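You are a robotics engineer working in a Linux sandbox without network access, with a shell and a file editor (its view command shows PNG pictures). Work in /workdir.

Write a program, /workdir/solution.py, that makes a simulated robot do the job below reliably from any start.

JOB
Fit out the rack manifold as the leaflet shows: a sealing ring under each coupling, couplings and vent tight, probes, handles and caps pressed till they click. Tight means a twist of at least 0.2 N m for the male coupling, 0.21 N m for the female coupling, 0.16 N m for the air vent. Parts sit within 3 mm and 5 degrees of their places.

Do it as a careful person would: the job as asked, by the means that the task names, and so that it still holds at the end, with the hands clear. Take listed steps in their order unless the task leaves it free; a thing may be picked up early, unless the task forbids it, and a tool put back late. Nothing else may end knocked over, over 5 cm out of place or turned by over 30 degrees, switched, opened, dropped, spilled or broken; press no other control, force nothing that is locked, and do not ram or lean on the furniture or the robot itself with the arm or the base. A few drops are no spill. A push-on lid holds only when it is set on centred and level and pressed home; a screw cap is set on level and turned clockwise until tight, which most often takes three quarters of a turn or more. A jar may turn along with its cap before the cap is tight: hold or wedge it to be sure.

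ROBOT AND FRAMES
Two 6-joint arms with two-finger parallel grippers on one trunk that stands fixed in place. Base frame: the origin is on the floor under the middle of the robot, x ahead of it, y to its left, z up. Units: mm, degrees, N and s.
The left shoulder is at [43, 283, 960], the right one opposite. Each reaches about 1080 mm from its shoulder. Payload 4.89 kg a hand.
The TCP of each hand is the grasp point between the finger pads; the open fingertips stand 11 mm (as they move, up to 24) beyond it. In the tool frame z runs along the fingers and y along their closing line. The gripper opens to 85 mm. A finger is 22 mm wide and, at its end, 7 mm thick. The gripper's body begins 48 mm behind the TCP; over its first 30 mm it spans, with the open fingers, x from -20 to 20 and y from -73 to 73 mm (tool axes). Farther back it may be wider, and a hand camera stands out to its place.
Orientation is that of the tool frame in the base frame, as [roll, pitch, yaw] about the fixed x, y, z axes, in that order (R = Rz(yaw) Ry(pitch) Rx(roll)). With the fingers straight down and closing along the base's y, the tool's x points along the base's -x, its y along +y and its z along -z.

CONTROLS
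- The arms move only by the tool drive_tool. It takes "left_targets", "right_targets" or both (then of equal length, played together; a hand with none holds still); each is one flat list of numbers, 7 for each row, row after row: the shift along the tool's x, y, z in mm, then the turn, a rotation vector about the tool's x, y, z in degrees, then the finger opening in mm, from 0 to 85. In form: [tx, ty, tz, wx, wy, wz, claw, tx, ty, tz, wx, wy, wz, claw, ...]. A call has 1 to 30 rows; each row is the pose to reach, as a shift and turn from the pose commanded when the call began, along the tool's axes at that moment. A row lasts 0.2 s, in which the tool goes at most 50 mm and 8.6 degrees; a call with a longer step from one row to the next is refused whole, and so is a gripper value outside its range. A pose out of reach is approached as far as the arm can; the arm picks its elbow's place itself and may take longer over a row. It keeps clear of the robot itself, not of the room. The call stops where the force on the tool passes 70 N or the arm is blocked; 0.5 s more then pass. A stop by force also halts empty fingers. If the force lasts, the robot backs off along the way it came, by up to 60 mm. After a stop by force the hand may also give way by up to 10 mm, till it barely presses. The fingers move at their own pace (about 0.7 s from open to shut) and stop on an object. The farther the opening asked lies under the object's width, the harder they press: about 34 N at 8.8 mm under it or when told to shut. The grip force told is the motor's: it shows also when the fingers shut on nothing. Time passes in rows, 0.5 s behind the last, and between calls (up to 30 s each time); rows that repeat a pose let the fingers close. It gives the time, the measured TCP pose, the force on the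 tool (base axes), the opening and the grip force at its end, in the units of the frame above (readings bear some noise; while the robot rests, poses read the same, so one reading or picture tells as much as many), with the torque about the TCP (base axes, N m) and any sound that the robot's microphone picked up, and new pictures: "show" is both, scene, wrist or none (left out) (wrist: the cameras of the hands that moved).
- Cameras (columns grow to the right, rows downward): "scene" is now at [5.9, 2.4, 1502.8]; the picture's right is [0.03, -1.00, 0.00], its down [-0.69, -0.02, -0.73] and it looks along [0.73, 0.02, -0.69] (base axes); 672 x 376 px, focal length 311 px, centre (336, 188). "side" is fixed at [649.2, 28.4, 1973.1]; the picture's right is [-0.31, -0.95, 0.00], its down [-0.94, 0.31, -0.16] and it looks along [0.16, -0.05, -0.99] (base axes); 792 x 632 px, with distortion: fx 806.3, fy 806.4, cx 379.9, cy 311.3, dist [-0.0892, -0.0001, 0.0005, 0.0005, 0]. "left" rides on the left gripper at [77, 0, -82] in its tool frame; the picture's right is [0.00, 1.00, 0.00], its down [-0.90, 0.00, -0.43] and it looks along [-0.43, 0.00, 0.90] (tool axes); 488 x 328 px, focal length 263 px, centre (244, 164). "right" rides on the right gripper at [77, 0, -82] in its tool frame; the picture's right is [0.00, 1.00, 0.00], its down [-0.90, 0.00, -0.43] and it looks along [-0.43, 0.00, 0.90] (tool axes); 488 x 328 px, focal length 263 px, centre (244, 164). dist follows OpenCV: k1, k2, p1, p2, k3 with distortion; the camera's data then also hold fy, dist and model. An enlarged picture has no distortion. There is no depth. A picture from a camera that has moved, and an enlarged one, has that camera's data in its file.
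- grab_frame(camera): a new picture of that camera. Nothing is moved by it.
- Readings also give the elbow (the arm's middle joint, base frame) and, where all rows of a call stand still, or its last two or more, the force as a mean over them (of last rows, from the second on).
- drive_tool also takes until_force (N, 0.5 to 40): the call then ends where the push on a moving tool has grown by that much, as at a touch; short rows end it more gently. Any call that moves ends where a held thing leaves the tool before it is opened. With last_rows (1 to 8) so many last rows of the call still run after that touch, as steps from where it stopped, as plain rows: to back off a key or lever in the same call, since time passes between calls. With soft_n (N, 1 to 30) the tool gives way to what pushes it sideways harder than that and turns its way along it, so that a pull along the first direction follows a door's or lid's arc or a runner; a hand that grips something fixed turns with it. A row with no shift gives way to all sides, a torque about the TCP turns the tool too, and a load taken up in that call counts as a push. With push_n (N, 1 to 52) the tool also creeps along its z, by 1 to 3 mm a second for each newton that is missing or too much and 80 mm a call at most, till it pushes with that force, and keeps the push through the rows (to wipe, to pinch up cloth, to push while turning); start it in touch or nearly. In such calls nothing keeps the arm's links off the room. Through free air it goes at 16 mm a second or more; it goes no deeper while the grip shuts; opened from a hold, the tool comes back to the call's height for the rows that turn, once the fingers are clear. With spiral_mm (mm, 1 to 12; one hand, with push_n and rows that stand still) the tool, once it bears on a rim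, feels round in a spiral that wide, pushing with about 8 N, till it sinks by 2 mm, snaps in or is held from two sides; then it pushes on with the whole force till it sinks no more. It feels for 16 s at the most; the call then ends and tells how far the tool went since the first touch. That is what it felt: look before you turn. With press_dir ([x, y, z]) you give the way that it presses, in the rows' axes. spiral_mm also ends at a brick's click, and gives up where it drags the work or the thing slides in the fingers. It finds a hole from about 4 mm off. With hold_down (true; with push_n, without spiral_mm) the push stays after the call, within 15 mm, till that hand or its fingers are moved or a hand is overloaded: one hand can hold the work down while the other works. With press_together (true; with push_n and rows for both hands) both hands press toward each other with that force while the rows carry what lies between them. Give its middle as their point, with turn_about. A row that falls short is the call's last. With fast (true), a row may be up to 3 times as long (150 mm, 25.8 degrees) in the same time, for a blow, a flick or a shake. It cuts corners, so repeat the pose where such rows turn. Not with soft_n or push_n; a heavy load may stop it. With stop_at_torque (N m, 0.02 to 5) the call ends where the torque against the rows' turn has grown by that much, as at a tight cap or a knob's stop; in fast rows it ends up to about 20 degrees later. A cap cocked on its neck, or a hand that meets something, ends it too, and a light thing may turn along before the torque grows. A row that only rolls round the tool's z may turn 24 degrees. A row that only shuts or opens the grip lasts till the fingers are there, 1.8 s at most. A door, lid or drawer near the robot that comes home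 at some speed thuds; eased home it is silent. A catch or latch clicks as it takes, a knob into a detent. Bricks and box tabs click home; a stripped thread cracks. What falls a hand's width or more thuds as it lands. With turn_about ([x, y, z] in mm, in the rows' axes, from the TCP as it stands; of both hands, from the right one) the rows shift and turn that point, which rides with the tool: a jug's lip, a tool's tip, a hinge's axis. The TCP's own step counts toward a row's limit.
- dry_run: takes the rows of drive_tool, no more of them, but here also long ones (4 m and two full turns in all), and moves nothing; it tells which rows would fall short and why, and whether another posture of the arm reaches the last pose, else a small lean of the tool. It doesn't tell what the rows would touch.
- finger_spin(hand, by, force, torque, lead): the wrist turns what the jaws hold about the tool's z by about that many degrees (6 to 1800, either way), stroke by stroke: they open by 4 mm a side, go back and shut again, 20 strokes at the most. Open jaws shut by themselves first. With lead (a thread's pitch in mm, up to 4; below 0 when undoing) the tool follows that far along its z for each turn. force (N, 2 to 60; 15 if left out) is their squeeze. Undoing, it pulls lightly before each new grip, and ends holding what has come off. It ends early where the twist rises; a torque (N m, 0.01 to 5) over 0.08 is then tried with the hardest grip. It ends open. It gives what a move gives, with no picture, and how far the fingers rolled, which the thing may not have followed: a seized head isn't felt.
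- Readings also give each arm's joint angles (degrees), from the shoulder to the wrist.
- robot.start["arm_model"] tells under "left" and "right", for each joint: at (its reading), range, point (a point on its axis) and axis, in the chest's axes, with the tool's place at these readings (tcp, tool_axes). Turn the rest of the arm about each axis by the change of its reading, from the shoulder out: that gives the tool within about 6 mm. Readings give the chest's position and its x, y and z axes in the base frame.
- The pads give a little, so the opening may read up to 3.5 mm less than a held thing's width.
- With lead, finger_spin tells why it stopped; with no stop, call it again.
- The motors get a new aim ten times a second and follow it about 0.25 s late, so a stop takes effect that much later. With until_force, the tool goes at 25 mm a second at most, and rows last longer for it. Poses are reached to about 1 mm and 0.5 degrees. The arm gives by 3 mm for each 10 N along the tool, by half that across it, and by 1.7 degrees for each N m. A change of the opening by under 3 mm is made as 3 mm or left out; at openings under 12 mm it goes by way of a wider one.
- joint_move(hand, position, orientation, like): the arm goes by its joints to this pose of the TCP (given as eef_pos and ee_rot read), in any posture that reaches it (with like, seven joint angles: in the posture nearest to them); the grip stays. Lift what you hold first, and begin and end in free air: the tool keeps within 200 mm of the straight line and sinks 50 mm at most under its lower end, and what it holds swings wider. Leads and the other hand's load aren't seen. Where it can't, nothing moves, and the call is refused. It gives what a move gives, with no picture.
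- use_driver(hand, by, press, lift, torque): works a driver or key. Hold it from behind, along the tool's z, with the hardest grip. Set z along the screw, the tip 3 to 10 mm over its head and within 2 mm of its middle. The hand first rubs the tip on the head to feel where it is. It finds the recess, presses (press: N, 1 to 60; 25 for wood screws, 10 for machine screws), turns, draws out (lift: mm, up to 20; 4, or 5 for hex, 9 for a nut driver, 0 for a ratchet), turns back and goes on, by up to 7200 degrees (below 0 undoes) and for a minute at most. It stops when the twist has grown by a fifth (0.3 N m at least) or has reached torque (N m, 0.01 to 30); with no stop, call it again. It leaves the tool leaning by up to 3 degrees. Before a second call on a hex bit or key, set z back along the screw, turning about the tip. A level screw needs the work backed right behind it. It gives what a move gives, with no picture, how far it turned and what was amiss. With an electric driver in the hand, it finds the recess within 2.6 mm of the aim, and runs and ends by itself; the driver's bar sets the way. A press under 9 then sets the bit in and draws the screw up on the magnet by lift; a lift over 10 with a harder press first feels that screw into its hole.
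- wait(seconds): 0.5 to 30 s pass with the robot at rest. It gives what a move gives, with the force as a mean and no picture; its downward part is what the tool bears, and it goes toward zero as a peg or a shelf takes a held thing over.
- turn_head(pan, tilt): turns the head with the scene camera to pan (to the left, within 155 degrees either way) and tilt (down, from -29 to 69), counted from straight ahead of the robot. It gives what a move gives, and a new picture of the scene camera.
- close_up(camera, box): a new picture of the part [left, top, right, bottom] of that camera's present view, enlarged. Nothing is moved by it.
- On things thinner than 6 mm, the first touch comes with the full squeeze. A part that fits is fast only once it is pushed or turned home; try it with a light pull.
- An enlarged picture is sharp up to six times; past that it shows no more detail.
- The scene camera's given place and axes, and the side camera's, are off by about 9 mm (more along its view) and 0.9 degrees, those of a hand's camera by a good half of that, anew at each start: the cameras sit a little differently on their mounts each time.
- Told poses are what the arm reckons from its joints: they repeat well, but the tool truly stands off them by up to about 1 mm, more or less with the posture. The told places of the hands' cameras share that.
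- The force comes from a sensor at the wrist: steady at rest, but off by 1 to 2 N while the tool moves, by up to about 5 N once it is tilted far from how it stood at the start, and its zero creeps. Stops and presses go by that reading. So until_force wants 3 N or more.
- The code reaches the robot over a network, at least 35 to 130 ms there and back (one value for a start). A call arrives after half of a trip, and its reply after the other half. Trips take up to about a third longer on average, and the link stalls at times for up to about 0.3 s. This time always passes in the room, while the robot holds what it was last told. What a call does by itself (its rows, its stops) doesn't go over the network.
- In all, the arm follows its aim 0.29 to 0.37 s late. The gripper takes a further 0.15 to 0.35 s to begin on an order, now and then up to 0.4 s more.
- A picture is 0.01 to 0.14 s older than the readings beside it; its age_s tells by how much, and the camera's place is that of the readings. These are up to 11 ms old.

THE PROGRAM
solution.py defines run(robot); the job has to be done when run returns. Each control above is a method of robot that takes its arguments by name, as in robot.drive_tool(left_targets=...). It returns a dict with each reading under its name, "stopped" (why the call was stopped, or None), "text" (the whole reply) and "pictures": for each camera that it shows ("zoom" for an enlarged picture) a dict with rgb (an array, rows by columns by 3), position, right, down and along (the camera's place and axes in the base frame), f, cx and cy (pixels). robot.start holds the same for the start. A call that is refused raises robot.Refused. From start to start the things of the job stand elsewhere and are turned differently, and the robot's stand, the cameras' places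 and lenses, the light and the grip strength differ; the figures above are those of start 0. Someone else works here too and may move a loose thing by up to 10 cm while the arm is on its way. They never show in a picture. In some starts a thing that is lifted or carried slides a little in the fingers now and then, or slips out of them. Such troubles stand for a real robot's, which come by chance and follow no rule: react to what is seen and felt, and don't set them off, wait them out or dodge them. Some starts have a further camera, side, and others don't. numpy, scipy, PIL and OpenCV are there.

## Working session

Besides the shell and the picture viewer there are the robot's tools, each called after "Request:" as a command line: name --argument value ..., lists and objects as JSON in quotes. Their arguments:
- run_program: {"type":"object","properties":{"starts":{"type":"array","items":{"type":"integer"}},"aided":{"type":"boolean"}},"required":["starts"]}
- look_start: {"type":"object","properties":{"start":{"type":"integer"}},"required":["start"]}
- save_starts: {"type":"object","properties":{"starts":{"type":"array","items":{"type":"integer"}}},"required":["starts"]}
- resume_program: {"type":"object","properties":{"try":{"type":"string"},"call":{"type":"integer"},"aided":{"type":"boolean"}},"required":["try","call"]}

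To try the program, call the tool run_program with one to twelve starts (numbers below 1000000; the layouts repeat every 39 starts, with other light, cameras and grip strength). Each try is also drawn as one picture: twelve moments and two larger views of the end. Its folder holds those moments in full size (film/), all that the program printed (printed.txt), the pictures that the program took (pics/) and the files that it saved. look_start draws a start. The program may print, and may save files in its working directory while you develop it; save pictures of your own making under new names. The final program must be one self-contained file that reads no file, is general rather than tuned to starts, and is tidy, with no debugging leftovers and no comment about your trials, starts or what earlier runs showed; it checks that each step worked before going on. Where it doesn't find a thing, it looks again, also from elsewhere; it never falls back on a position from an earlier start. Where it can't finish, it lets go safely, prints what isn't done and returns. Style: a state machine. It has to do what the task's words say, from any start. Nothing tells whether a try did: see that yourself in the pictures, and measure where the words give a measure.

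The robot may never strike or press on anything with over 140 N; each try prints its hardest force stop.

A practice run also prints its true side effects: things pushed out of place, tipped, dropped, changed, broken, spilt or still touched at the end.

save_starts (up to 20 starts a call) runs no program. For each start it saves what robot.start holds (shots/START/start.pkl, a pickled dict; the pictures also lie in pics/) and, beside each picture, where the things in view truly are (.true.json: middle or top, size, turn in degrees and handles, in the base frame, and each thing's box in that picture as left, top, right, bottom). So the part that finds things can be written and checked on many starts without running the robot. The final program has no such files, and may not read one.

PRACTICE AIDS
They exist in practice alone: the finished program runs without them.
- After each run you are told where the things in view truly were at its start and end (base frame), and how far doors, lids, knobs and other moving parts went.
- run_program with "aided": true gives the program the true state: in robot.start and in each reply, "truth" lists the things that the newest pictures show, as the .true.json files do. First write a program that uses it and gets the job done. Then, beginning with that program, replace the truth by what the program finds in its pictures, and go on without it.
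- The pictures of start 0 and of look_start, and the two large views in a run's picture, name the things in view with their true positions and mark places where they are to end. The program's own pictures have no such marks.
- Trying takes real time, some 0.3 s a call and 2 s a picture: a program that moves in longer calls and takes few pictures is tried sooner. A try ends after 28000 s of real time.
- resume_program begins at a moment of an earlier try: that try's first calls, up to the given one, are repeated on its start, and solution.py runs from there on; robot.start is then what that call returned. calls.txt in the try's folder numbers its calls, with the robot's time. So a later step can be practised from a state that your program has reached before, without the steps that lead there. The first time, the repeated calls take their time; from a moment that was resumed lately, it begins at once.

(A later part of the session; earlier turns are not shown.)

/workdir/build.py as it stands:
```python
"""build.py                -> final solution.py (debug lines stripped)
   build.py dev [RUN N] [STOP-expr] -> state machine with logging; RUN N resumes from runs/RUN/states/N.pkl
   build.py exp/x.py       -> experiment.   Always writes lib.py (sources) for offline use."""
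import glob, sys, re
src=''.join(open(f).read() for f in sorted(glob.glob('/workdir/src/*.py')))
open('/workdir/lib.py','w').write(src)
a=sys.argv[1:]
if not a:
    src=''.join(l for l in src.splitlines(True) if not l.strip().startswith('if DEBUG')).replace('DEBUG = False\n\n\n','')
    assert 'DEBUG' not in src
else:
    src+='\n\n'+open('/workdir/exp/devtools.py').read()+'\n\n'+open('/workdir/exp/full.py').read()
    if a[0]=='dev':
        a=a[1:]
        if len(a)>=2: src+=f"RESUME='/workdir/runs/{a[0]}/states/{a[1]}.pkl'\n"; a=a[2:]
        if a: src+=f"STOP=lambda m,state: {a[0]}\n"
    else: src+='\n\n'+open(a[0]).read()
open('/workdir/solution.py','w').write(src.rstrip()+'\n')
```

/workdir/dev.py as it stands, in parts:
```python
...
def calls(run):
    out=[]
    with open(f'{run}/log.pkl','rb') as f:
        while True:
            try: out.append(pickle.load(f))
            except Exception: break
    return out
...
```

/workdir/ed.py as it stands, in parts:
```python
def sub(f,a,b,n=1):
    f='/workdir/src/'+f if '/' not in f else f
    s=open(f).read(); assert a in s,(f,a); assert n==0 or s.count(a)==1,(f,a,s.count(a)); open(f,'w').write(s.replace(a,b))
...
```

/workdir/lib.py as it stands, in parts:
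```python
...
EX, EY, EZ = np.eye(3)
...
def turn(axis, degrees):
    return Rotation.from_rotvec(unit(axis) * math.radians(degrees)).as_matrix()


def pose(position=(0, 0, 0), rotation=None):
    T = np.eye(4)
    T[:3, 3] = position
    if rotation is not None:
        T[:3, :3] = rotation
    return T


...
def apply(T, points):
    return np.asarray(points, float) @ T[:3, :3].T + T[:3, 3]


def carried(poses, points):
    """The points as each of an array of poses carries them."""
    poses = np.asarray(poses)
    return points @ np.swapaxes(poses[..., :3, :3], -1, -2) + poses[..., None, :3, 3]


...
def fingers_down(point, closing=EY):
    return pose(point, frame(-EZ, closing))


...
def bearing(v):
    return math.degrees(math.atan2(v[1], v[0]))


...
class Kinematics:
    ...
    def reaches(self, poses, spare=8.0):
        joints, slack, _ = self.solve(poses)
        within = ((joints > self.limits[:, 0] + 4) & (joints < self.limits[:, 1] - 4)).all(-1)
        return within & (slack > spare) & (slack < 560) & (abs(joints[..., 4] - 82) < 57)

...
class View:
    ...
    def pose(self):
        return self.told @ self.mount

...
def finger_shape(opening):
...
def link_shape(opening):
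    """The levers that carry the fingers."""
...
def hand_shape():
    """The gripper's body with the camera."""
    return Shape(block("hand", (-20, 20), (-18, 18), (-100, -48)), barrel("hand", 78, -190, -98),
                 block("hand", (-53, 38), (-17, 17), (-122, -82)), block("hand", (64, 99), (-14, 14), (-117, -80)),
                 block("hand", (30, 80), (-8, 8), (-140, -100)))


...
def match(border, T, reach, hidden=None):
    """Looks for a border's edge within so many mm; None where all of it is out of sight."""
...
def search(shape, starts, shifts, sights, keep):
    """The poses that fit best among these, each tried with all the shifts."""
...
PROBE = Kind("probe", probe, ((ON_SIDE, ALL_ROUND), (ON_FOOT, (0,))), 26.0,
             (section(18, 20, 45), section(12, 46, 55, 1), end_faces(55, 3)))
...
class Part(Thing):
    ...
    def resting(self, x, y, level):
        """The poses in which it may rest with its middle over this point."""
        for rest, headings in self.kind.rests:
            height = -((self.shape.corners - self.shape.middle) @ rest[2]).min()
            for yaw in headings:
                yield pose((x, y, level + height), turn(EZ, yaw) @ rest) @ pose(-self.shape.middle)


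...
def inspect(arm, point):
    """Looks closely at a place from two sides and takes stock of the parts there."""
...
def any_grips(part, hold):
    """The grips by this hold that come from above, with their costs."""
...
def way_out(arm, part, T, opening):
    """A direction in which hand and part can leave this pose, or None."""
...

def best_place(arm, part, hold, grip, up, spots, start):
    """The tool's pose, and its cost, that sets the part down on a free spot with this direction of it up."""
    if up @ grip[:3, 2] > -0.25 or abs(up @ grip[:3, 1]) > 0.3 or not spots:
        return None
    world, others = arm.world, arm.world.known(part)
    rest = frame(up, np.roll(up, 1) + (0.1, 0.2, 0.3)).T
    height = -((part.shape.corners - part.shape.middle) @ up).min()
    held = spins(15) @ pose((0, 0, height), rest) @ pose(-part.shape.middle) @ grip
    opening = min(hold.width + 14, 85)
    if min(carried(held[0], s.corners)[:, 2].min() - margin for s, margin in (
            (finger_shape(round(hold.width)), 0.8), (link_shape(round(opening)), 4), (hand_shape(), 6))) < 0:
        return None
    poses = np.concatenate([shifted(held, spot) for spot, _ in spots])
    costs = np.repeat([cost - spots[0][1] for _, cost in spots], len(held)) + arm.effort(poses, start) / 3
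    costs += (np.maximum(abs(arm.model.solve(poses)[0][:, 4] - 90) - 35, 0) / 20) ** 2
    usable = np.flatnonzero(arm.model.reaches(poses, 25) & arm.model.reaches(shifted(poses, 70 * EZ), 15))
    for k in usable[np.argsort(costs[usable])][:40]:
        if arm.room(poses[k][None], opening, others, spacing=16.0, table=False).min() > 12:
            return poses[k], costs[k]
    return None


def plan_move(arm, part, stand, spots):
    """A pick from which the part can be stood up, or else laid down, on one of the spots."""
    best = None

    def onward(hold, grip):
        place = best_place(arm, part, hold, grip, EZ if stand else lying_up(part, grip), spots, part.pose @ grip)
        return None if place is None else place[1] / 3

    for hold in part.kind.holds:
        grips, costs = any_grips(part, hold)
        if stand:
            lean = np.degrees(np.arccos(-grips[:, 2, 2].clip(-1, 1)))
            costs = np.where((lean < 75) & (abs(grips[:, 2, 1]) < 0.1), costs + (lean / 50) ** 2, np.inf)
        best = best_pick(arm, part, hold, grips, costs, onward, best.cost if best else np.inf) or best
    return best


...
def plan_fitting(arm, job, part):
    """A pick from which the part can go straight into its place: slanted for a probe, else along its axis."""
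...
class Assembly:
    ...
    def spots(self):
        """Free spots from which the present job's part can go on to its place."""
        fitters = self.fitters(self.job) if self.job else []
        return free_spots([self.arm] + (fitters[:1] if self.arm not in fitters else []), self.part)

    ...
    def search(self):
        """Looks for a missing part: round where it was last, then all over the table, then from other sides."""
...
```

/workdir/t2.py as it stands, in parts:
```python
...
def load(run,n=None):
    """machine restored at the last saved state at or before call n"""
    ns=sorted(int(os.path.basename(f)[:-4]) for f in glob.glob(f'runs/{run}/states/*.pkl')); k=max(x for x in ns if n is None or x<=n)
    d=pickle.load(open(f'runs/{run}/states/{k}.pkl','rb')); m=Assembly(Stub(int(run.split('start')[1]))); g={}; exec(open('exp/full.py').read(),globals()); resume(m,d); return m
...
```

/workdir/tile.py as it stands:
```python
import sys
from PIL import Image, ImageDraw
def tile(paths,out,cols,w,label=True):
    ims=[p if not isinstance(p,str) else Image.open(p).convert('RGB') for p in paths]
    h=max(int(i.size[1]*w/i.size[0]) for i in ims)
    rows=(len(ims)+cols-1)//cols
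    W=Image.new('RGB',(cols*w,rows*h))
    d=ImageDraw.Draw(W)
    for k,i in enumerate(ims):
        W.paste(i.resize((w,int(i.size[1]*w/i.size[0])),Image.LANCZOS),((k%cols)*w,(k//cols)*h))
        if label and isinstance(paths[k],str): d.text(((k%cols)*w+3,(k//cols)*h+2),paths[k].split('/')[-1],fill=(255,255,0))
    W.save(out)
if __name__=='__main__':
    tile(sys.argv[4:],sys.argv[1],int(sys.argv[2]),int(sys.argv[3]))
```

```bash
cd /workdir && cat src/g_world.py; sed -n '/^ *2[67][0-9] /,/^ *34[0-9] /p' runs/020_start8/debug.txt | head -45 | cut -c1-190
```

```text
# ---------------------------------------------------------------------------
# What is known of the table and the things on it
# ---------------------------------------------------------------------------

DEBUG = False


class World:
    AREA = np.array([(400.0, -720.0), (1160.0, 720.0)])
    MISTAKEN_FOR = {"red": ("red",), "blue": ("blue",), "brass": ("brass", "orange", "tan"),
                    "orange": ("orange", "brass", "tan", "red"), "green": ("green", "brass"),
                    "white": ("white", "steel", "tan", "print", "hand")}

    def __init__(self):
        self.level = 740.0
        self.manifold = Thing("manifold", manifold_shape())
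        self.fixtures, self.reserved = [], []
        self.table = ConvexHull(list(itertools.product(*self.AREA.T))).equations
        self.parts = make_parts()

    def known(self, *without):
        return [t for t in [self.manifold] + self.fixtures + self.parts if t.pose is not None and t not in without]

    def loose(self):
        return [part for part in self.parts if part.seat is None]

    def place(self, port):
        return apply(self.manifold.pose, port.top)

    def move_manifold(self, T):
        self.manifold.pose = T
        for part in self.parts:
            if part.seat is not None:
                part.pose = T @ part.seat

    def gaps(self, points, things, limit=25.0):
        """The distance of each point from these things, up to the limit."""
        flat = np.reshape(points, (-1, 3))
        gaps = np.full(len(flat), limit)
        low, high = flat.min(0), flat.max(0)
        for thing in things:
            if norm(thing.middle - thing.middle.clip(low, high)) < thing.shape.radius + limit:
                local = apply(inverse(thing.pose), flat)
                near = ((local > thing.shape.low - limit) & (local < thing.shape.high + limit)).all(1)
                gaps[near] = np.minimum(gaps[near], thing.shape.gaps(local[near]).min(-1))
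        return gaps.reshape(np.shape(points)[:-1])

    def clearance(self, points, things, limit=25.0):
        return np.minimum(self.gaps(points, things, limit), points[..., 2] - self.level)

    def on_table(self, points, margin):
        return (points[..., :2] @ self.table[:, :2].T + self.table[:, 2] < -margin).all(-1)

    def sights(self, views, point, *without):
        """The views that show this point best, one for each eye, each with its hidden pixels."""
        def worth(view):
            centred = 1 - (abs(view.project(point) / view.size * 2 - 1) ** 4).max()
            return view.scale(point) * centred
        best = {tuple(np.round(v.eye / 20)): v for v in sorted((v for v in views if v.shows(point, 2)), key=worth)}
        return [(view, hidden_from(view, point, self.known(*without))) for view in sorted(best.values(), key=worth)[::-1][:3]]

    def settle(self, part, start, sights, thorough=False):
        """The part's best pose near this one, how good it is and how much of it is in sight."""
        lean = 2 if part.kind in RINGS else 18 if len(sights) > 1 else 6
        slack = (8, 8, 6 if len(sights) > 1 else 2, lean, lean, 25)
        pivot = pose(apply(start, part.shape.middle))
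        tilts = [(0, 0)] + [(a, b) for a in (-22, 0, 22) for b in (-22, 0, 22) if thorough and (a or b)]
        results = []
        for a, b in tilts:
            T = pivot @ twist([0, 0, 2 * bool(a or b), a, b, 0]) @ inverse(pivot) @ start
            T = refine(part.shape, T, sights, slack)
            quality, seen = judge(part.shape, T, sights)
            sunk = -self.clearance(apply(T, part.shape.skin(5.0)), [self.manifold] + self.fixtures, 3.0).min()
            results.append((T, quality - 0.05 * max(sunk - 2.5, 0) - 0.01 * bool(a or b), seen))
        return max(results, key=lambda r: r[1])

    def rested(self, part):
        """The pose near the part's own in which it rests flat on what is under it, or None."""
        up = part.pose[2, :3]
        ups = [EZ, -EZ] + ([EY, -EY] if part.kind is HANDLE else [] if part.kind in (MALE, FEMALE) else [unit(up * (1, 1, 0))])
        level = part.pose[:3, :3] @ max(ups, key=lambda way: way @ up)
        lean = angle_between(level, EZ)
        T = pose(part.middle, turn(np.cross(level, EZ), lean) @ part.pose[:3, :3]) @ pose(-part.shape.middle)
        points = apply(T, part.shape.corners)
        sole = points[points[:, 2] < points[:, 2].min() + 0.3]
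        sole = (sole + sole.mean(0)) / 2
        drop = self.clearance(sole, [self.manifold] + self.fixtures, 6.0).min()
        return shifted(T, -drop * EZ) if lean < (25 if part.kind in RINGS else 14) and abs(drop) < 5 else None

    def centre_post(self, ring):
        """Shifts the tray so that the post which bears this ring stands right under it."""
        for tray in (fixture for fixture in self.fixtures if fixture.name == "tray"):
            for post in tray.shape.pieces[1:]:
                off = ring.middle - apply(tray.pose, post.middle + post.half[2] * EZ)
                if norm(off[:2]) < 6.5 and -1 < off[2] < 7:
                    tray.pose = shifted(tray.pose, off * (1, 1, 0))

    def tidy(self, part, views):
        """Lays a measured pose flat where the pictures allow that, and turns a cap the way its bore shows."""
        if part.kind in RINGS:
            self.centre_post(part)
        sights, T = self.sights(views, part.middle, part), self.rested(part)
        if T is not None:
            afloat, T = (refine(part.shape, T, sights, slack, (2, 1.5, 1)) for slack in (LEVEL, FLAT))
            alone = self.gaps(apply(T, part.shape.skin(4.0)) + 3 * EZ, self.known(part)).min() > 2.5
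            quality = judge(part.shape, afloat, sights)[0]
            if DEBUG: log('  rest', part.name, apply(T, part.shape.middle) - part.middle, 'lean %.1f' % angle_between(T[2, :3], part.pose[2, :3]), 'q %.2f -> %.2f' % (part.quality, quality), alone)
            if quality > part.quality - (0.25 if alone else 0.07):
                part.pose, part.quality = T, quality
        if part.kind in CAPS and sights and is_reversed(part, sights):
            part.pose = part.pose @ part.end_for_end()

    def displaced(self, view):
        """The fixed things in whose place this view shows bare table."""
        hand = cover(view, [apply(t.pose, piece.corners) for t in view.gripper for piece in t.shape.pieces], 4)
        bare = (view.contrasts["table"] > 0.5) & (view.colours[..., 1] > 0.55) & ~hand
        for thing in [self.manifold] + [fixture for fixture in self.fixtures if fixture.name != "leaflet"]:
            tops = [piece for piece in thing.shape.pieces if piece.half[0] > 50 and piece.half[1] > 15]
            points = np.vstack([piece.middle + (piece.half - (8, 8, 0)) * (level_shifts(1, 0.2) + EZ) for piece in tops])
            share = lookup(bare, view.project(apply(thing.pose, points))).mean()
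            if DEBUG and share > 0.01: log('  bare', thing.name, '%.2f' % share)
            if share > 0.1:
                yield thing

    def confirm(self, views):
        """Measures the loose parts that two of these views should show; those that have gone become unknown."""
        for part in self.loose():
            sights = self.sights(views, part.middle, part) if part.pose is not None else []
            sights = [sight for sight in sights if judge(part.shape, part.pose, [sight])[1] > 0.6]
            if sights:
                T, quality, _ = self.settle(part, part.pose, sights)
                if quality < max(0.4, part.quality - 0.2):
                    if DEBUG: log('  gone', part.name, part.middle, 'q %.2f was %.2f' % (quality, part.quality))
                    part.lose(part.middle)
                elif len(sights) > 1:
                    part.pose, part.quality = T, quality
                    yield part

    def strays(self, view, colour):
        """The patches of a colour that no known thing accounts for, as (size in mm2, place, pixels)."""
        lumps = [apply(t.pose, p.corners) for t in self.known() + view.gripper for p in t.shape.pieces
                 if p.paint in self.MISTAKEN_FOR[colour]]
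        scale = view.scale(view.on_level(view.size / 2, self.level))
        mask = (view.contrasts[colour] > 0.6) & ~cover(view, lumps, 2 + 3 * scale)
        count, labels, stats, centres = cv2.connectedComponentsWithStats(mask.astype(np.uint8))
        found, tall = [], [fixture for fixture in self.fixtures if fixture.name != "tray"]
        for k in range(1, count):
            point = view.on_level(centres[k], self.level + 14)
            size = stats[k, cv2.CC_STAT_AREA] / view.scale(point) ** 2
            if 60 < size < 4000 and self.on_table(point, 0) and self.gaps(point, tall) > -2:
                found.append((size, point, np.argwhere(labels == k)[:, ::-1].astype(np.float32)))
        return found

    def levels_under(self, view, pixel):
        """The heights on which a part at this pixel may rest, from the lowest up."""
        heights = np.arange(self.level + 80, self.level, -1.0)
        points = np.array([view.on_level(pixel, z + 4) - 4 * EZ for z in heights])
        inside = self.gaps(points, [self.manifold] + self.fixtures) < 0.5
        top = heights[inside.argmax()] if inside.any() else self.level
        return sorted({self.level, top} | ({self.level + 10, self.level + 20} if 5 < top - self.level < 25 else set()))

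    def identify(self, views, view, pixels, parts):
        """The part and pose that best explain a patch, as (quality, part, pose)."""
        levels = self.levels_under(view, pixels.mean(0))
        centre = view.on_level(pixels.mean(0), levels[-1] + 6)
        outline = cv2.convexHull(pixels)
        reach = np.ptp(pixels, axis=0).max() / view.scale(centre) / 2 + 3
        shifts = level_shifts(reach, 2.2)
        margin = -2.5 * view.scale(centre)
        shifts = shifts[[cv2.pointPolygonTest(outline, tuple(p), True) > margin for p in view.project(centre + shifts)]]
        sights, results = self.sights(views, centre), []
        for part in parts if sights else []:
            starts = []
            for level in levels:
                for T in part.resting(0, 0, level):
                    middle = view.on_level(pixels.mean(0), apply(T, part.shape.middle)[2])
                    starts.append(shifted(T, middle * (1, 1, 0)))
            fits = [self.settle(part, start, sights) for score, start in search(part.shape, starts, shifts, sights[:2], 3)
                    if score > 0.12]
            if fits:
                if part.kind not in RINGS:
                    fits.append(self.settle(part, max(fits, key=lambda fit: fit[1])[0] @ part.end_for_end(), sights))
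                T, quality, seen = max(fits, key=lambda fit: fit[1])
                if 0.25 < quality < 0.7:
                    T, quality, seen = self.settle(part, T, sights, True)
                explained = (lookup(draw(part.shape, T, view, 9)[0], pixels) > 0).mean()
                results.append((quality * min(seen / 0.6, 1), explained, part, T))
        if DEBUG: log('  identify', centre, [(p.name, round(q, 2), round(e, 2)) for q, e, p, T in results])
        quality, _, part, T = max(results, key=lambda r: r[0] * (0.3 + r[1]), default=(0.0, 0.0, None, None))
        return quality, part, T

    def take_stock(self, views):
        """Brings the loose parts up to date with these close views."""
        settled = list(self.confirm(views))
        for colour in self.MISTAKEN_FOR:
            tried = []
            while open_parts := [p for p in self.loose() if p.colour == colour and p not in settled]:
                patches = [(size, point, view, pixels) for view in views for size, point, pixels in self.strays(view, colour)
                           if all(norm(point - p) > 14 for p in tried) and view.shows(point, 20 * view.scale(point))
                           and len(self.sights(views, point)) > 1]
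                if not patches:
                    break
                _, point, view, pixels = max(patches, key=lambda patch: patch[0])
                open_parts.sort(key=lambda p: 0.0 if p.pose is None else norm(p.middle - point), reverse=True)
                quality, part, T = self.identify(views, view, pixels, list({p.kind: p for p in open_parts}.values()))
                if part is not None and quality > (0.4 if part.pose is None else 0.55):
                    part.pose, part.quality = T, quality
                    settled.append(part)
                else:
                    tried.append(point)
        for part in settled:
            self.tidy(part, views)


def is_reversed(cap, sights):
    """Whether the end of the cap that shows best is open where it should be closed, or the other way round."""
    ends = [(side * cap.pose[:3, 2] @ unit(view.eye - cap.middle), side, view, hidden)
            for view, hidden in sights for side in (-1, 1)]
    facing, side, view, hidden = max(ends, key=lambda end: end[0])
    height, bore = cap.shape.high[2] * (side > 0), BORES[cap.kind]
    shades = []
    for radii in (bore * np.array([0.45, 0.65, 0.85]), [(bore + cap.shape.high[0]) / 2]):
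        pixels = view.project(apply(cap.pose, np.vstack([circle(radius, height) for radius in radii])))
        shades.append(sample(view.colours.max(2), pixels)[~lookup(hidden, pixels, True)])
    if facing < 0.3 or min(map(len, shades)) < 20:
        return False
    ratio = np.percentile(shades[0], 15) / np.percentile(shades[1], 40)
    if DEBUG: log('  cap end', cap.name, 'side', side, 'facing %.2f ratio %.2f' % (facing, ratio))
    return (ratio < 0.8) == (side > 0)
 266   rest orange large ring [-0.22 -0.26 -2.21] lean 0.8 q 0.75 -> 0.75 True
 266   rest green small ring [-0.12  0.11 -1.73] lean 1.5 q 0.73 -> 0.72 True
 266   rest white probe [-0.16  0.15 -0.36] lean 3.1 q 0.68 -> 0.68 True
 266   located green small ring (array([772.  , 199.  , 760.52]), array([-0.,  0.,  1.]), 0.72)
 266 PLAN left  t=335 real=270
 266 FIT left  t=335 real=270
 268   pre-grasp green small ring q 0.84 seen 1.00 moved 0.5 turn 0.0
 271   support drop 10.2 error 0.4
 273   grip green small ring width 24.4 of 24.4 force 16.5 tilt 0 cost 0.2 patch on pad [ 0.   0.  -2.4] miss [-0.33  0.12 -0.2 ]
 276   in hand green small ring q 0.52 near 0.82 far 0.83 shift 0.7 [0.23 0.36 0.67] axis [ 0. -0. -0.]
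 277 SETBACK FIT green small ring on the supply bar | the left arm was stopped: stopped in row 6 (left hand): the held thing left the tool; the commanded pose is now the measured one
 277 RECOVER left  t=352 real=287
 277 CHOOSE_JOB left  t=352 real=287
 277 LOCATE left green small ring on the supply bar t=352 real=287
 277 SEARCH left  t=352 real=287
 281 TAKE_STOCK left  t=356 real=290
 289   identify [697.37 138.64 745.12] [('green small ring', np.float64(0.97), np.float64(0.99))]
 289   rest blue handle [-0.09 -0.03 -0.37] lean 2.7 q 0.80 -> 0.80 True
 289   rest white probe [ 0.06  0.08 -0.08] lean 2.3 q 0.68 -> 0.66 True
 289   rest green small ring [ 0.11  0.17 -0.88] lean 0.5 q 0.97 -> 0.97 True
 289     red male coupling (array([ 679.5, -301.5,  751.3]), array([-0.97, -0.16, -0.17]), 0.68)
 289     blue male coupling (array([ 852.2, -276.4,  760.3]), array([-0.56, -0.82, -0.08]), 0.66)
 289     red female coupling (array([ 943.6, -347.4,  752.5]), array([0.96, 0.27, 0.01]), 0.72)
 289     blue female coupling (array([ 751.1, -453.3,  753.7]), array([ 0.99, -0.12,  0.06]), 0.65)
 289     red handle (array([925.4, 324.2, 756.6]), array([-0.65, -0.76,  0.  ]), 0.81)
 289     blue handle (array([660.8,  97.2, 746.6]), array([0.99, 0.11, 0.  ]), 0.8)
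 289     red small cap (array([ 813.7, -209.8,  749.6]), array([-0.19,  0.98,  0.  ]), 0.88)
 289     blue small cap (array([ 847.5, -454.8,  749.1]), array([ 0., -0.,  1.]), 0.95)
 289     red large cap (array([ 581.2, -320.8,  746.6]), array([-0.,  0.,  1.]), 0.93)
 289     blue large cap (array([ 932.5, -442.5,  746.6]), array([-0., -0.,  1.]), 0.95)
 289     brass air vent (array([ 660.7, -150.7,  755. ]), array([ 0.38, -0.92,  0.  ]), 0.72)
 289     orange large ring (array([773.6, 253. , 760.5]), array([-0.,  0.,  1.]), 0.75)
 289     white probe (array([672.4, 175.8, 748. ]), array([ 0.77,  0.64, -0.  ]), 0.66)
 289     green small ring (array([697.1, 138.9, 740.5]), array([-0., -0.,  1.]), 0.97)
 289     orange large ring (array([836.4, 251.4, 760.5]), array([ 0., -0.,  1.]), 0.77)
 289     white probe (array([761. , 317.2, 758. ]), array([-0.98,  0.21, -0.  ]), 0.68)
 289 CHOOSE_JOB left  t=361 real=295
 289 LOCATE left green small ring on the supply bar t=361 real=295
 297   rest blue handle [-0.1  -0.15 -0.34] lean 1.4 q 0.84 -> 0.85 True
 297   rest white probe [-0.18 -0.12 -0.15] lean 4.6 q 0.64 -> 0.65 True
 297   rest green small ring [-0.18 -0.11 -1.32] lean 0.4 q 0.98 -> 0.98 True
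 297   located green small ring (array([697.19, 138.88, 740.52]), array([-0.,  0.,  1.]), 0.98)
 297 PLAN left  t=366 real=299
 297 FIT left  t=366 real=300
 299   pre-grasp green small ring q 0.98 seen 1.00 moved 0.3 turn 0.0
```

```bash
cd /workdir && cat > lg.py <<'EOF'
"""lg.py RUN a b [regex to keep] : compact part of debug.txt"""
import sys,re
run,a,b=sys.argv[1],int(sys.argv[2]),int(sys.argv[3]); keep=sys.argv[4] if len(sys.argv)>4 else None
for l in open(f'/workdir/runs/{run}/debug.txt'):
    m=re.match(r' *(\d+) ',l)
    if not m or not a<=int(m[1])<=b: continue
    if keep:
        if not re.search(keep,l): continue
    elif re.match(r' *\d+     \w',l) or re.match(r' *\d+   rest ',l) or re.search('CHOOSE_JOB|TAKE_STOCK| PLAN |RECOVER|  bare ',l): continue
    l=re.sub(r'array\(|np\.float64\(|real=\d+','',l.strip()); l=re.sub(r'\s+',' ',l); l=re.sub(r' on the (\w)\w+ bar',r' \1',l)
    print(l[:165])
EOF
python3 lg.py 020_start8 297 600 | grep -v "LOCATE\|FIT left"
```

```text
297 located green small ring ([697.19, 138.88, 740.52]), [-0., 0., 1.]), 0.98)
299 pre-grasp green small ring q 0.98 seen 1.00 moved 0.3 turn 0.0
302 support drop 1.5 error 0.3
308 grip green small ring width 22.4 of 24.4 force 0.6 tilt 0 cost 5.8 patch on pad [ 0. 0. -0.95] miss [0.25 0.01 2.1 ]
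312 SETBACK FIT green small ring s | the fingers did not close on the green small ring
320 located green small ring ([697.32, 139.29, 740.52]), [-0., -0., 1.]), 0.98)
322 pre-grasp green small ring q 0.98 seen 1.00 moved 0.0 turn 0.0
325 support drop 1.6 error 0.1
330 grip green small ring width 22.8 of 24.4 force 0.2 tilt 0 cost 5.8 patch on pad [ 0. 0. -0.95] miss [ 0.28 -0.32 2.6 ]
332 SETBACK FIT green small ring s | the fingers did not close on the green small ring
332 SPOT_MANIFOLD left t=407 
335 scene score 0.45
335 SURVEY left t=413 
376 fixtures [('tray', [838., 253.]), -2), ('tray', [ 796., -331.]), 0), ('carton', [948., 470.]), -4), ('carton', [ 948., -570.]), 5), ('carton', [778., 478.]), 3),
387 located green small ring ([695.88, 142.8 , 740.52]), [-0., -0., 1.]), 0.93)
389 pre-grasp green small ring q 0.99 seen 1.00 moved 0.3 turn 0.0
392 support drop 1.6 error 0.4
394 grip green small ring width 22.4 of 24.4 force 0.1 tilt 0 cost 5.9 patch on pad [ 0. 0. -0.95] miss [0.25 0.36 1.9 ]
399 SETBACK FIT green small ring s | the fingers did not close on the green small ring
407 located green small ring ([695.84, 147.51, 740.52]), [-0., -0., 1.]), 0.99)
409 pre-grasp green small ring q 0.98 seen 1.00 moved 0.2 turn 0.0
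412 support drop 1.6 error 0.6
416 grip green small ring width 22.8 of 24.4 force 0.1 tilt 0 cost 6.0 patch on pad [ 0. 0. -0.95] miss [-0.34 -0.39 1.5 ]
418 SETBACK FIT green small ring s | the fingers did not close on the green small ring
428 located green small ring ([695.69, 147.41, 740.52]), [-0., -0., 1.]), 0.97)
430 pre-grasp green small ring q 0.97 seen 1.00 moved 0.3 turn 0.0
433 support drop 1.6 error 0.2
435 grip green small ring width 18.8 of 24.4 force 0.5 tilt 0 cost 5.8 patch on pad [ 0. 0. -0.95] miss [ 0.31 -0.08 2.8 ]
437 SETBACK FIT green small ring s | the fingers did not close on the green small ring
437 SPOT_MANIFOLD left t=544 
441 scene score 0.45
441 SURVEY left t=551 
493 fixtures [('tray', [838., 253.]), -2), ('tray', [ 797., -330.]), 0), ('carton', [949., 470.]), -4), ('carton', [ 949., -570.]), 5), ('carton', [778., 478.]), 3),
505 located green small ring ([696.09, 148.39, 740.52]), [ 0., -0., 1.]), 0.98)
507 pre-grasp green small ring q 0.98 seen 1.00 moved 0.0 turn 0.0
510 support drop 1.6 error 0.4
517 grip green small ring width 22.0 of 24.4 force 0.1 tilt 0 cost 6.0 patch on pad [ 0. 0. -0.95] miss [ 0.08 -0.57 2.2 ]
521 SETBACK FIT green small ring s | the fingers did not close on the green small ring
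531 located green small ring ([701.27, 149.5 , 740.52]), [-0., -0., 1.]), 0.97)
533 pre-grasp green small ring q 0.97 seen 1.00 moved 0.1 turn 0.0
536 support drop 1.5 error 0.5
539 grip green small ring width 22.0 of 24.4 force 0.2 tilt 0 cost 5.8 patch on pad [ 0. 0. -0.95] miss [ 0.14 -0.25 2.1 ]
544 SETBACK FIT green small ring s | the fingers did not close on the green small ring
552 located green small ring ([701.74, 149.73, 740.52]), [ 0., -0., 1.]), 0.96)
554 pre-grasp green small ring q 0.97 seen 1.00 moved 0.5 turn 0.0
557 support drop 1.5 error 0.2
562 grip green small ring width 24.4 of 24.4 force 17.5 tilt 0 cost 5.9 patch on pad [ 0. 0. -0.95] miss [ 0.54 0.21 -0.3 ]
565 in hand green small ring q 0.61 near 0.82 far 0.82 shift 0.6 [0.17 0.34 0.46] axis [0. 0. 0.]
567 place green small ring s [1. 0.17 0. ] q 0.92
569 in hand green small ring q 0.67 near 0.75 far 0.85 shift 0.3 [ 0.24 0.32 -0.12] axis [ 0. -0. 0.]
574 lowered green small ring s [-0.32 -0.1 -0.35]
577 CHECK_RING left t=722 
579 place green small ring s [-0.37 0.51 0. ] q 0.44
579 ring [0.3 0.24 0. ] q 0.72
587 located orange large ring ([835.46, 251.51, 760.52]), [-0., 0., 1.]), 0.76)
587 moves left None None
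587 moves right None None
596 moves left None None
596 moves right None None
```

```bash
cd /workdir && sed -n 1,60p dev.py | grep -n "^def " ; cat > cl.py <<'EOF'
"""cl.py RUN a b : calls with pose/force readings"""
import sys, dev, numpy as np
np.set_printoptions(precision=1,suppress=True,linewidth=200)
run,a,b=sys.argv[1],int(sys.argv[2]),int(sys.argv[3])
for c in dev.calls(run):
    n,name,args,r=c['n'],c['name'],c['args'],c['reply']
    if not a<=n<=b or name in('close_up','grab_frame'): continue
    h=args.get('hand') or ('left' if 'left_targets' in args else 'right' if 'right_targets' in args else h)
    t=np.reshape(args.get(h+'_targets',[0]*7),(-1,7)); o={k:v for k,v in args.items() if 'targets' not in k and k not in('press_dir','hand')}
    print(n,name[:5],h[0],len(t),t[-1],o or '','->',np.array(r[h+'_eef_pos']),'F',np.array(r[h+'_ft_force']),'w',r[h+'_opening'],r[h+'_finger_force'],(r.get('stopped') or '')[-95:-50],r.get('heard') or '')
EOF
python3 - <<'EOF'
import dev,inspect
print(inspect.getsource(dev.calls))
EOF
sed -n 1,25p exp/devtools.py
```

```text
7:def calls(run):
14:def tool_pose(st,h): return pose(st[h+'_eef_pos'],Rotation.from_euler('xyz',st[h+'_ee_rot'],degrees=True).as_matrix())
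15:def shots(run):
27:def rect(view,origin,ex,ey,xr,yr,s,grid=10,gain=1.0):
43:def save(ims,name,cols=None):
49:def views0(run): return [View(s[2],MOUNT0.get(s[1])) for s in shots(run)]
50:def ld(f,mount=None):
52:def tri(*obs):
57:def overlay(view,things,zoom=1):
def calls(run):
    out=[]
    with open(f'{run}/log.pkl','rb') as f:
        while True:
            try: out.append(pickle.load(f))
            except Exception: break
    return out

import pickle as _pickle, time as _time, os as _os
np.set_printoptions(precision=2, suppress=True, linewidth=170)
DEBUG=True
_LOG=[None,None]
def log(*a):
    if _LOG[0] is None: return print(*a)
    print('%4d'%_LOG[1]._n,*a,file=_LOG[0],flush=True)
class Rec:
    """Records every call (without the pixels) in log.pkl."""
    def __init__(self, robot, n0=0):
        self._r = robot; self.start = dict(robot.start); self.Refused = robot.Refused; self._n = n0
        if 'arm_model' not in self.start or len(self.start.get('pictures',{}))<3:
            self.start['arm_model']=_pickle.load(open('/workdir/shots/0/start.pkl','rb'))['arm_model']
            self.start['pictures']={c:robot.grab_frame(camera=c)['pictures'][c] for c in ('scene','left','right')}
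            self.start.update({k:v for k,v in robot.wait(seconds=0.5).items() if k!='pictures'}); self._n+=4
        self._f = open('log.pkl', 'wb'); self._dump('start', {}, self.start); self._t = _time.time()
    def _dump(self, name, kw, r):
        r = dict(r); r['real']=_time.time()
        if 'pictures' in r: r['pictures'] = {c: {k: v for k, v in p.items() if k != 'rgb'} for c, p in r['pictures'].items()}
        _pickle.dump((self._n, name, kw, r), self._f); self._f.flush()
    def __getattr__(self, name):
        fn = getattr(self._r, name)
        def call(**kw):
            r = fn(**kw); self._n += 1; self._dump(name, kw, r); return r
        return call
```

```bash
cd /workdir && sed -i "s/^for c in dev.calls(run):/for n,name,args,r in dev.calls('runs\/'+run):/; /n,name,args,r=c\[/d" cl.py && python3 cl.py 020_start8 300 310; python3 cl.py 020_start8 555 563;  python3 cl.py 020_start8 269 274
```

```text
300 drive l 2 [-0.1  0.3 20.  -0.  -0.   0.3 36.4]  -> [698.6 139.7 804.4] F [-0.4 -0.1  0.1] w 36.4 0.1  
301 drive l 8 [ 0.  -0.  38.  -0.  -0.   0.  36.4] {'until_force': 7} -> [698.5 139.6 765.8] F [ 0.4 -0.4  0. ] w 36.4 0.0  
302 drive l 6 [ 0.  -0.   6.5  0.   0.   0.  36.4] {'until_force': 4} -> [698.8 139.3 763. ] F [-0.5 -0.2  0.9] w 36.4 0.0  much as was asked; the commanded pose now li 
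303 drive l 2 [-0.   0.  -1.5  0.   0.   0.  36.4]  -> [698.8 139.7 763.9] F [-0.1 -0.2  0.6] w 36.4 0.0  
304 drive l 2 [-0.4  0.1 -0.3 -0.   0.  -0.  36.4]  -> [697.9 138.6 765. ] F [ 0.  -0.1  0.2] w 36.4 0.1  
305 drive l 2 [ 0.2 -0.2  0.2 -0.   0.  -0.  36.4]  -> [698.1 139.6 764.8] F [-0.2 -0.2  0.1] w 36.4 0.2  
306 drive l 2 [-0.1  0.2  0.2  0.   0.   0.  36.4]  -> [698.1 139.6 764.7] F [-0.1 -0.2  0. ] w 36.4 0.0  
307 drive l 2 [ 0.   0.   0.   0.   0.   0.  22.4]  -> [698.4 139.2 766.6] F [-1.   0.   4.7] w 22.4 0.9  
308 wait l 1 [0 0 0 0 0 0 0] {'seconds': 0.5} -> [698.4 139.2 766.6] F [-1.   0.2  4.9] w 22.4 0.6  
309 drive l 2 [ 0.   0.   0.   0.   0.   0.  36.4]  -> [698.3 139.1 767. ] F [ 0.1  0.  -0.1] w 36.4 0.1  
310 drive l 3 [ -0.1  -0.1 -57.6  -0.   -0.1   0.   36.4]  -> [698.2 139.3 821.6] F [ 0.1 -0.3  0. ] w 36.4 0.1  
555 drive l 2 [ 0.5 -0.3 20.  -0.  -0.  -0.1 36.4]  -> [701.8 150.3 804.1] F [0.7 0.  0.4] w 36.4 0.1  
556 drive l 8 [ 0.  -0.  38.  -0.   0.   0.  36.4] {'until_force': 7} -> [702.4 150.  765.8] F [ 1.2 -0.1  0.2] w 36.4 0.0  
557 drive l 6 [ 0.  -0.   6.5  0.   0.   0.  36.4] {'until_force': 4} -> [702.4 149.7 762.9] F [0.8 0.7 1. ] w 36.4 0.0  much as was asked; the commanded pose now li 
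558 drive l 2 [-0.   0.  -1.5  0.   0.   0.  36.4]  -> [702.6 149.8 763.9] F [0.7 0.5 0.1] w 36.4 0.0  
559 drive l 2 [ 0.2  0.1 -0.3 -0.1  0.1 -0.1 36.4]  -> [701.7 150.2 764.9] F [ 0.7  0.1 -0.1] w 36.4 0.0  
560 drive l 2 [-0.2 -0.   0.3 -0.   0.1  0.1 36.4]  -> [701.7 150.3 764.8] F [0.6 0.  0. ] w 36.4 0.0  
561 drive l 2 [-0.2 -0.1  0.2 -0.   0.1  0.1 36.4]  -> [702.6 150.1 763.8] F [ 0.5 -0.1  0.5] w 36.4 0.1  
562 drive l 2 [ 0.   0.   0.   0.   0.   0.  22.4]  -> [702.7 150.3 764.1] F [ 0.6 -0.1  0.1] w 24.4 17.5  
563 drive l 3 [  0.3   0.  -10.2   0.1  -0.3  -0.2  22.4] {'until_force': 10} -> [702.3 150.3 774.5] F [ 0.4 -0.2  0.4] w 24.4 17.8  
269 drive l 2 [ 0.1  0.5 20.  -0.  -0.   0.6 36.4]  -> [773.2 199.2 822.6] F [ 0.2 -0.1  0.2] w 36.8 0.0  
270 drive l 8 [ 0.  -0.  38.   0.   0.   0.  36.4] {'until_force': 7} -> [773.1 199.5 784.5] F [ 0.4 -0.2  0.4] w 36.8 0.1  
271 drive l 13 [ 0.  -0.  15.2  0.   0.   0.  36.4] {'until_force': 4} -> [773.3 199.4 772.9] F [ 0.2 -0.3  1. ] w 36.8 0.3  much as was asked; the commanded pose now li 
272 drive l 2 [ -0.    0.  -10.2   0.    0.    0.   36.4]  -> [773.1 199.5 782.8] F [ 0.5  0.1 -0.6] w 36.8 0.0  
273 drive l 2 [ 0.   0.   0.   0.   0.   0.  22.4]  -> [773.1 199.5 782.9] F [ 0.3  0.1 -0.3] w 24.4 16.5  
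274 drive l 3 [ -0.    0.  -10.    0.    0.    0.   22.4] {'until_force': 10} -> [773.2 199.3 792.9] F [ 0.2 -0.1 -0.4] w 24.4 17.6  
```

```bash
cd /workdir && python3 lg.py 020_start8 1690 1800 "located|moves|grip|in hand|set down|cap end|SETBACK" | head -40; echo; python3 lg.py 020_start21 1180 1300 "located|moves|grip|in hand|set down|cap end|SETBACK" | head -36;  cat t2.py
```

```text
1690 set down red small cap True dz -1.0 F [0.2 0. 2.9] tilt 1 [597.43 -99.06 767.03]
1699 located red small cap ([ 598.18, -100.59, 749.57]), [ 0.84, -0.54, -0. ]), 0.88)
1699 moves right None 0.1
1707 grip red small cap width 20.8 of 21 force 38.4 tilt 0 cost 0.1 patch on pad [-0. -0. -4.5] miss [-0.34 -0.18 -0.7 ]
1710 in hand red small cap q 0.14 near 0.74 far 0.74 shift 2.5 [ 2.17 -0.57 0.71] axis [-0. 0.3 0.63]
1712 in hand red small cap q 0.73 near 0.74 far 0.74 shift 0.2 [ 0.01 -0.09 0.07] axis [-0.02 0.46 0.77]
1715 set down red small cap False dz -3.8 F [0.6 0.4 2.6] tilt 0 [597.47 -99.28 769.18]
1724 located red small cap False
1747 located red small cap ([600.48, 179.79, 749.57]), [-0.99, 0.16, -0. ]), 0.84)
1747 moves left None 0.5
1758 grip red small cap width 20.8 of 21 force 38.9 tilt 0 cost 0.5 patch on pad [ 0. -0. -7.5] miss [-0.11 0.19 -0.5 ]
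1761 in hand red small cap q 0.51 near 0.73 far 0.73 shift 0.8 [0.1 0.4 0.84] axis [-0. 0.44 0.44]
1763 in hand red small cap q 0.50 near 0.73 far 0.73 shift 0.9 [0.17 0.4 0.8 ] axis [-0. 0.39 0.64]
1765 set down red small cap True dz -0.2 F [ 2.1 -0.8 0.3] tilt 0 [579.87 100.06 765.65]
1778 located red small cap ([578.97, 100.7 , 749.58]), [-0.92, 0.4 , 0. ]), 0.83)
1778 moves left None 0.1
1786 grip red small cap width 20.8 of 21 force 39.3 tilt 0 cost 0.1 patch on pad [ 0. -0. -4.5] miss [ 0.49 -0.33 -0.01]
1789 in hand red small cap q 0.53 near 0.73 far 0.73 shift 0.8 [-0.01 0.43 0.94] axis [-0. 0.54 0.65]
1791 in hand red small cap q 0.52 near 0.72 far 0.72 shift 0.9 [0.1 0.41 0.82] axis [-0. 0.69 0.61]
1793 set down red small cap True dz -0.3 F [ 1.4 -1.4 -0.6] tilt 0 [580.55 99.79 769.17]

1183 grip blue handle width 18.9 of 20 force 26.7 tilt 0 cost 2.2 patch on pad [ 0. 0. -4.5] miss [-0.21 0.16 0.02]
1186 in hand blue handle q 0.64 near 0.79 far 0.79 shift 0.6 [-0.24 -0.18 1.03] axis [-0.5 0. 0.02]
1188 in hand blue handle q 0.64 near 0.78 far 0.78 shift 0.6 [-0.07 -0.23 0.85] axis [-0.48 0. 0.14]
1190 set down blue handle True dz 0.2 F [0.7 1.4 0.3] tilt 0 [578.58 80.59 766.86]
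1199 located blue handle ([579.94, 80.13, 747.22]), [ 0.94, -0.33, 0. ]), 0.83)
1199 moves left None 2.2
1206 grip blue handle width 18.9 of 20 force 35.5 tilt 0 cost 2.2 patch on pad [ 0. 0. -4.5] miss [-0.51 -0.13 0.02]
1209 in hand blue handle q 0.70 near 0.80 far 0.80 shift 0.4 [-0.23 -0.17 0.73] axis [-0.51 0. 0.22]
1211 in hand blue handle q 0.70 near 0.79 far 0.79 shift 0.4 [ 0.03 -0.14 0.43] axis [-0.54 0. 0.1 ]
1213 set down blue handle True dz 0.1 F [0.9 1.2 0.4] tilt 0 [578.33 80.28 766.86]
1222 located blue handle ([580.61, 80.54, 747.22]), [ 0.95, -0.32, -0. ]), 0.85)
1222 moves left None 2.2
1227 grip blue handle width 18.9 of 20 force 26.1 tilt 0 cost 2.2 patch on pad [ 0. 0. -4.5] miss [0.43 0.06 0.02]
1230 in hand blue handle q 0.67 near 0.80 far 0.80 shift 0.6 [-0.14 -0.17 0.93] axis [-0.5 0. 0.19]
1232 in hand blue handle q 0.65 near 0.78 far 0.79 shift 0.6 [ 0.15 -0.21 0.59] axis [-0.38 0. 0.21]
1234 set down blue handle True dz 0.1 F [0.8 1.1 0.7] tilt 0 [578.62 80.69 766.86]
1243 located blue handle ([580.01, 80.17, 747.22]), [ 0.94, -0.33, -0. ]), 0.85)
1243 moves left None 2.2
1249 grip blue handle width 18.9 of 20 force 35.8 tilt 0 cost 2.2 patch on pad [ 0. 0. -4.5] miss [-0.38 0.22 -0.08]
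1252 in hand blue handle q 0.68 near 0.79 far 0.79 shift 0.5 [-0.1 -0.18 0.72] axis [-0.37 0. 0.16]
1254 in hand blue handle q 0.66 near 0.79 far 0.79 shift 0.5 [ 0.07 -0.19 0.54] axis [-0.43 0. 0.21]
1256 set down blue handle True dz -0.1 F [0.4 1. 0.5] tilt 0 [578.62 80.58 766.75]
1265 located blue handle ([579.72, 80.37, 747.22]), [ 0.95, -0.33, -0. ]), 0.85)
1265 moves left None 2.2
1272 grip blue handle width 18.9 of 20 force 26.3 tilt 0 cost 2.2 patch on pad [ 0. 0. -4.5] miss [-0.49 -0.27 0.22]
1275 in hand blue handle q 0.67 near 0.80 far 0.79 shift 0.5 [-0.22 -0.19 0.8 ] axis [-0.37 0. 0.18]
1277 in hand blue handle q 0.68 near 0.79 far 0.79 shift 0.5 [-0.03 -0.16 0.64] axis [-0.43 0. 0.16]
1279 set down blue handle True dz 0.2 F [0.7 0.8 0.4] tilt 0 [578.32 80.15 767.06]
1288 located blue handle ([580.26, 80.6 , 747.22]), [ 0.94, -0.34, -0. ]), 0.84)
1288 moves left None 2.2
1296 grip blue handle width 18.9 of 20 force 35.7 tilt 0 cost 2.2 patch on pad [ 0. 0. -4.5] miss [-0.34 0.47 0.12]
1299 in hand blue handle q 0.71 near 0.78 far 0.78 shift 0.3 [-0.41 -0.17 0.74] axis [ 0.27 -0. 0.09]
from dev import *
import sys,lib,time
exec(open('exp/devtools.py').read())
class Stub:
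    def __init__(s,n): s.start=pickle.load(open(f'/workdir/shots/{n%39}/start.pkl','rb'))
def load(run,n=None):
    """machine restored at the last saved state at or before call n"""
    ns=sorted(int(os.path.basename(f)[:-4]) for f in glob.glob(f'runs/{run}/states/*.pkl')); k=max(x for x in ns if n is None or x<=n)
    d=pickle.load(open(f'runs/{run}/states/{k}.pkl','rb')); m=Assembly(Stub(int(run.split('start')[1]))); g={}; exec(open('exp/full.py').read(),globals()); resume(m,d); return m
def show(W):
    for p in W.parts: print(p.name, None if p.pose is None else (p.middle, p.pose[:3,2], round(float(p.quality),2)))
```

```bash
cd /workdir && cat > t13.py <<'EOF'
from t2 import *
import collections
def why(run,n,name,arm=0):
    m=load(run,n); W=m.world; p=[p for p in W.parts if p.name==name][0]; m.part=p; m.arm=a=m.arms[arm]; spots=m.spots()
    print(p.middle,p.pose[:3,2],[s.round() for s,_ in spots])
    for hold in p.kind.holds:
        g,c=any_grips(p,hold); lean=np.degrees(np.arccos(-g[:,2,2].clip(-1,1))); ok=(lean<75)&(abs(g[:,2,1])<0.1)
        P=p.pose@g; low=carried(P,finger_shape(round(hold.width)).corners)[...,2].min(-1)-W.level if len(g) else np.zeros(0)
        r=a.model.reaches(P,10) if len(g) else np.zeros(0,bool)
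        print(' hold',hold.width,len(g),'standable',ok.sum(),'low ok',(ok&(low>.25)).sum(),'reach',(ok&(low>.25)&r).sum(), collections.Counter(lean[ok&(low>.25)&r].round().tolist()))
        sel=np.flatnonzero(ok&(low>.25)&r)
        res=collections.Counter()
        for k in sel[::max(1,len(sel)//40)]:
            res[(round(lean[k]),best_place(a,p,hold,g[k],EZ,spots,P[k]) is not None, way_out(a,p,P[k],hold.width+8) is not None)]+=1
        print('  (lean,place,wayout)',dict(res))
    return m
if __name__=='__main__':
    why('020_start8',1780,'red small cap'); why('020_start21',1222,'blue handle')
EOF
python3 t13.py
```

```text
[579.02 100.5  749.37] [-0.91  0.4  -0.01] [array([580., 100., 739.]), array([540.,  40., 739.]), array([600., 180., 739.]), array([500., -20., 739.]), array([580., -20., 739.])]
 hold 21 21380 standable 7760 low ok 462 reach 242 Counter({70.0: 62, 60.0: 51, 30.0: 50, 40.0: 40, 50.0: 39})
  (lean,place,wayout) {(40, False, False): 6, (30, False, False): 8, (30, True, False): 1, (50, False, True): 6, (50, False, False): 1, (60, True, True): 2, (60, False, True): 6, (70, False, True): 11}
 hold 20 4814 standable 0 low ok 0 reach 0 Counter()
  (lean,place,wayout) {}
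[580.56  80.46 747.31] [ 0.94 -0.33 -0.  ] [array([580.,  80., 740.]), array([620., 380., 740.]), array([580.,   0., 740.]), array([620., 460., 740.]), array([620., 140., 740.])]
 hold 15 0 standable 0 low ok 0 reach 0 Counter()
  (lean,place,wayout) {}
 hold 50 2870 standable 1104 low ok 42 reach 21 Counter({70.0: 7, 30.0: 5, 40.0: 4, 60.0: 3, 50.0: 2})
  (lean,place,wayout) {(70, False, True): 7, (60, False, True): 3, (50, False, True): 2, (40, True, False): 2, (40, False, False): 2, (30, True, False): 4, (30, False, False): 1}
 hold 20 868 standable 0 low ok 0 reach 0 Counter()
  (lean,place,wayout) {}
```

```bash
cd /workdir && cat > e_tmp.py <<'EOF'
from ed import *
sub('k_grips','''            costs = np.where((lean < 75) & (abs(grips[:, 2, 1]) < 0.1), costs + (lean / 50) ** 2, np.inf)
''','''            usable = (lean < 75) & (abs(grips[:, 2, 1]) < 0.1) & clears_table(grips, hold)
            costs = np.where(usable, costs + (lean / 50) ** 2, np.inf)
''')
sub('k_grips','''    if min(carried(held[0], s.corners)[:, 2].min() - margin for s, margin in (
            (finger_shape(round(hold.width)), 0.8), (link_shape(round(opening)), 4), (hand_shape(), 6))) < 0:
        return None
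''','''    if not clears_table(held[0], hold):
        return None
''')
sub('k_grips','''def best_place(''','''def clears_table(poses, hold):
    """Whether the hand in these poses stays over the level z = 0."""
    opening = round(min(hold.width + 14, 85))
    shapes = (finger_shape(round(hold.width)), 0.8), (link_shape(opening), 4), (hand_shape(), 6)
    return np.all([(poses[..., 2, :3] @ shape.corners.T).min(-1) + poses[..., 2, 3] > margin for shape, margin in shapes], 0)


def best_place(''')
EOF
cat ed.py; python3 e_tmp.py && python3 build.py dev && cat > t14.py <<'EOF'
from t2 import *
m=load('020_start0',600); W=m.world
for p in W.parts:
    if p.seat is None: p.pose=None
a=m.arms[0]; m.arm=a
for name in ('red small cap','blue handle','brass air vent','red male coupling','red female coupling','white probe'):
    p=[p for p in W.parts if p.name==name][0]; p.seat=None
    for spot in ((580,100),(560,380)):
        s=np.r_[spot,W.level]; out=bearing(s-a.base); row=[]; t0=time.time()
        for h in range(0,360,30):
            T=[T for T in p.resting(*s)if abs(T[2,2])<.1][0]
            p.pose=pose(p.middle if 0 else apply(T,p.shape.middle),turn(EZ,out+h-bearing(T[:3,2]))@T[:3,:3])@pose(-p.shape.middle); m.part=p
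            a.aim=fingers_down(s+200*EZ)
            if name=='white probe': k=plan_fitting(a,[j for j in m.jobs if j.kind is PROBE][0],p)
            else: k=plan_move(a,p,True,m.spots())
            row.append('  - ' if k is None else '%4.1f'%k.cost)
        print('%-20s'%name,spot,' '.join(row),'%.0fs'%(time.time()-t0),flush=True)
    p.pose=None
EOF
python3 t14.py
```

```text
def sub(f,a,b,n=1):
    f='/workdir/src/'+f if '/' not in f else f
    s=open(f).read(); assert a in s,(f,a); assert n==0 or s.count(a)==1,(f,a,s.count(a)); open(f,'w').write(s.replace(a,b))
def between(f,a,b,new):
    f='/workdir/src/'+f if '/' not in f else f
    s=open(f).read(); i=s.index(a); j=s.index(b,i+1) if b else len(s); open(f,'w').write(s[:i]+new+s[j:])Traceback (most recent call last):
  File "/workdir/e_tmp.py", line 2, in <module>
    sub('k_grips','''            costs = np.where((lean < 75) & (abs(grips[:, 2, 1]) < 0.1), costs + (lean / 50) ** 2, np.inf)
    ~~~^^^^^^^^^^^^^^^^^^^^^^^^^^^^^^^^^^^^^^^^^^^^^^^^^^^^^^^^^^^^^^^^^^^^^^^^^^^^^^^^^^^^^^^^^^^^^^^^^^^^^^^^^^^^^^^^^^^^^^^
    ''','''            usable = (lean < 75) & (abs(grips[:, 2, 1]) < 0.1) & clears_table(grips, hold)
    ^^^^^^^^^^^^^^^^^^^^^^^^^^^^^^^^^^^^^^^^^^^^^^^^^^^^^^^^^^^^^^^^^^^^^^^^^^^^^^^^^^^^^^^^^^^^^^^^^
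                costs = np.where(usable, costs + (lean / 50) ** 2, np.inf)
                ^^^^^^^^^^^^^^^^^^^^^^^^^^^^^^^^^^^^^^^^^^^^^^^^^^^^^^^^^^
    ''')
    ^^^^
  File "/workdir/ed.py", line 3, in sub
    s=open(f).read(); assert a in s,(f,a); assert n==0 or s.count(a)==1,(f,a,s.count(a)); open(f,'w').write(s.replace(a,b))
      ~~~~^^^
FileNotFoundError: [Errno 2] No such file or directory: '/workdir/src/k_grips'
python3.13: can't open file '/workdir/t14.py': [Errno 2] No such file or directory
```

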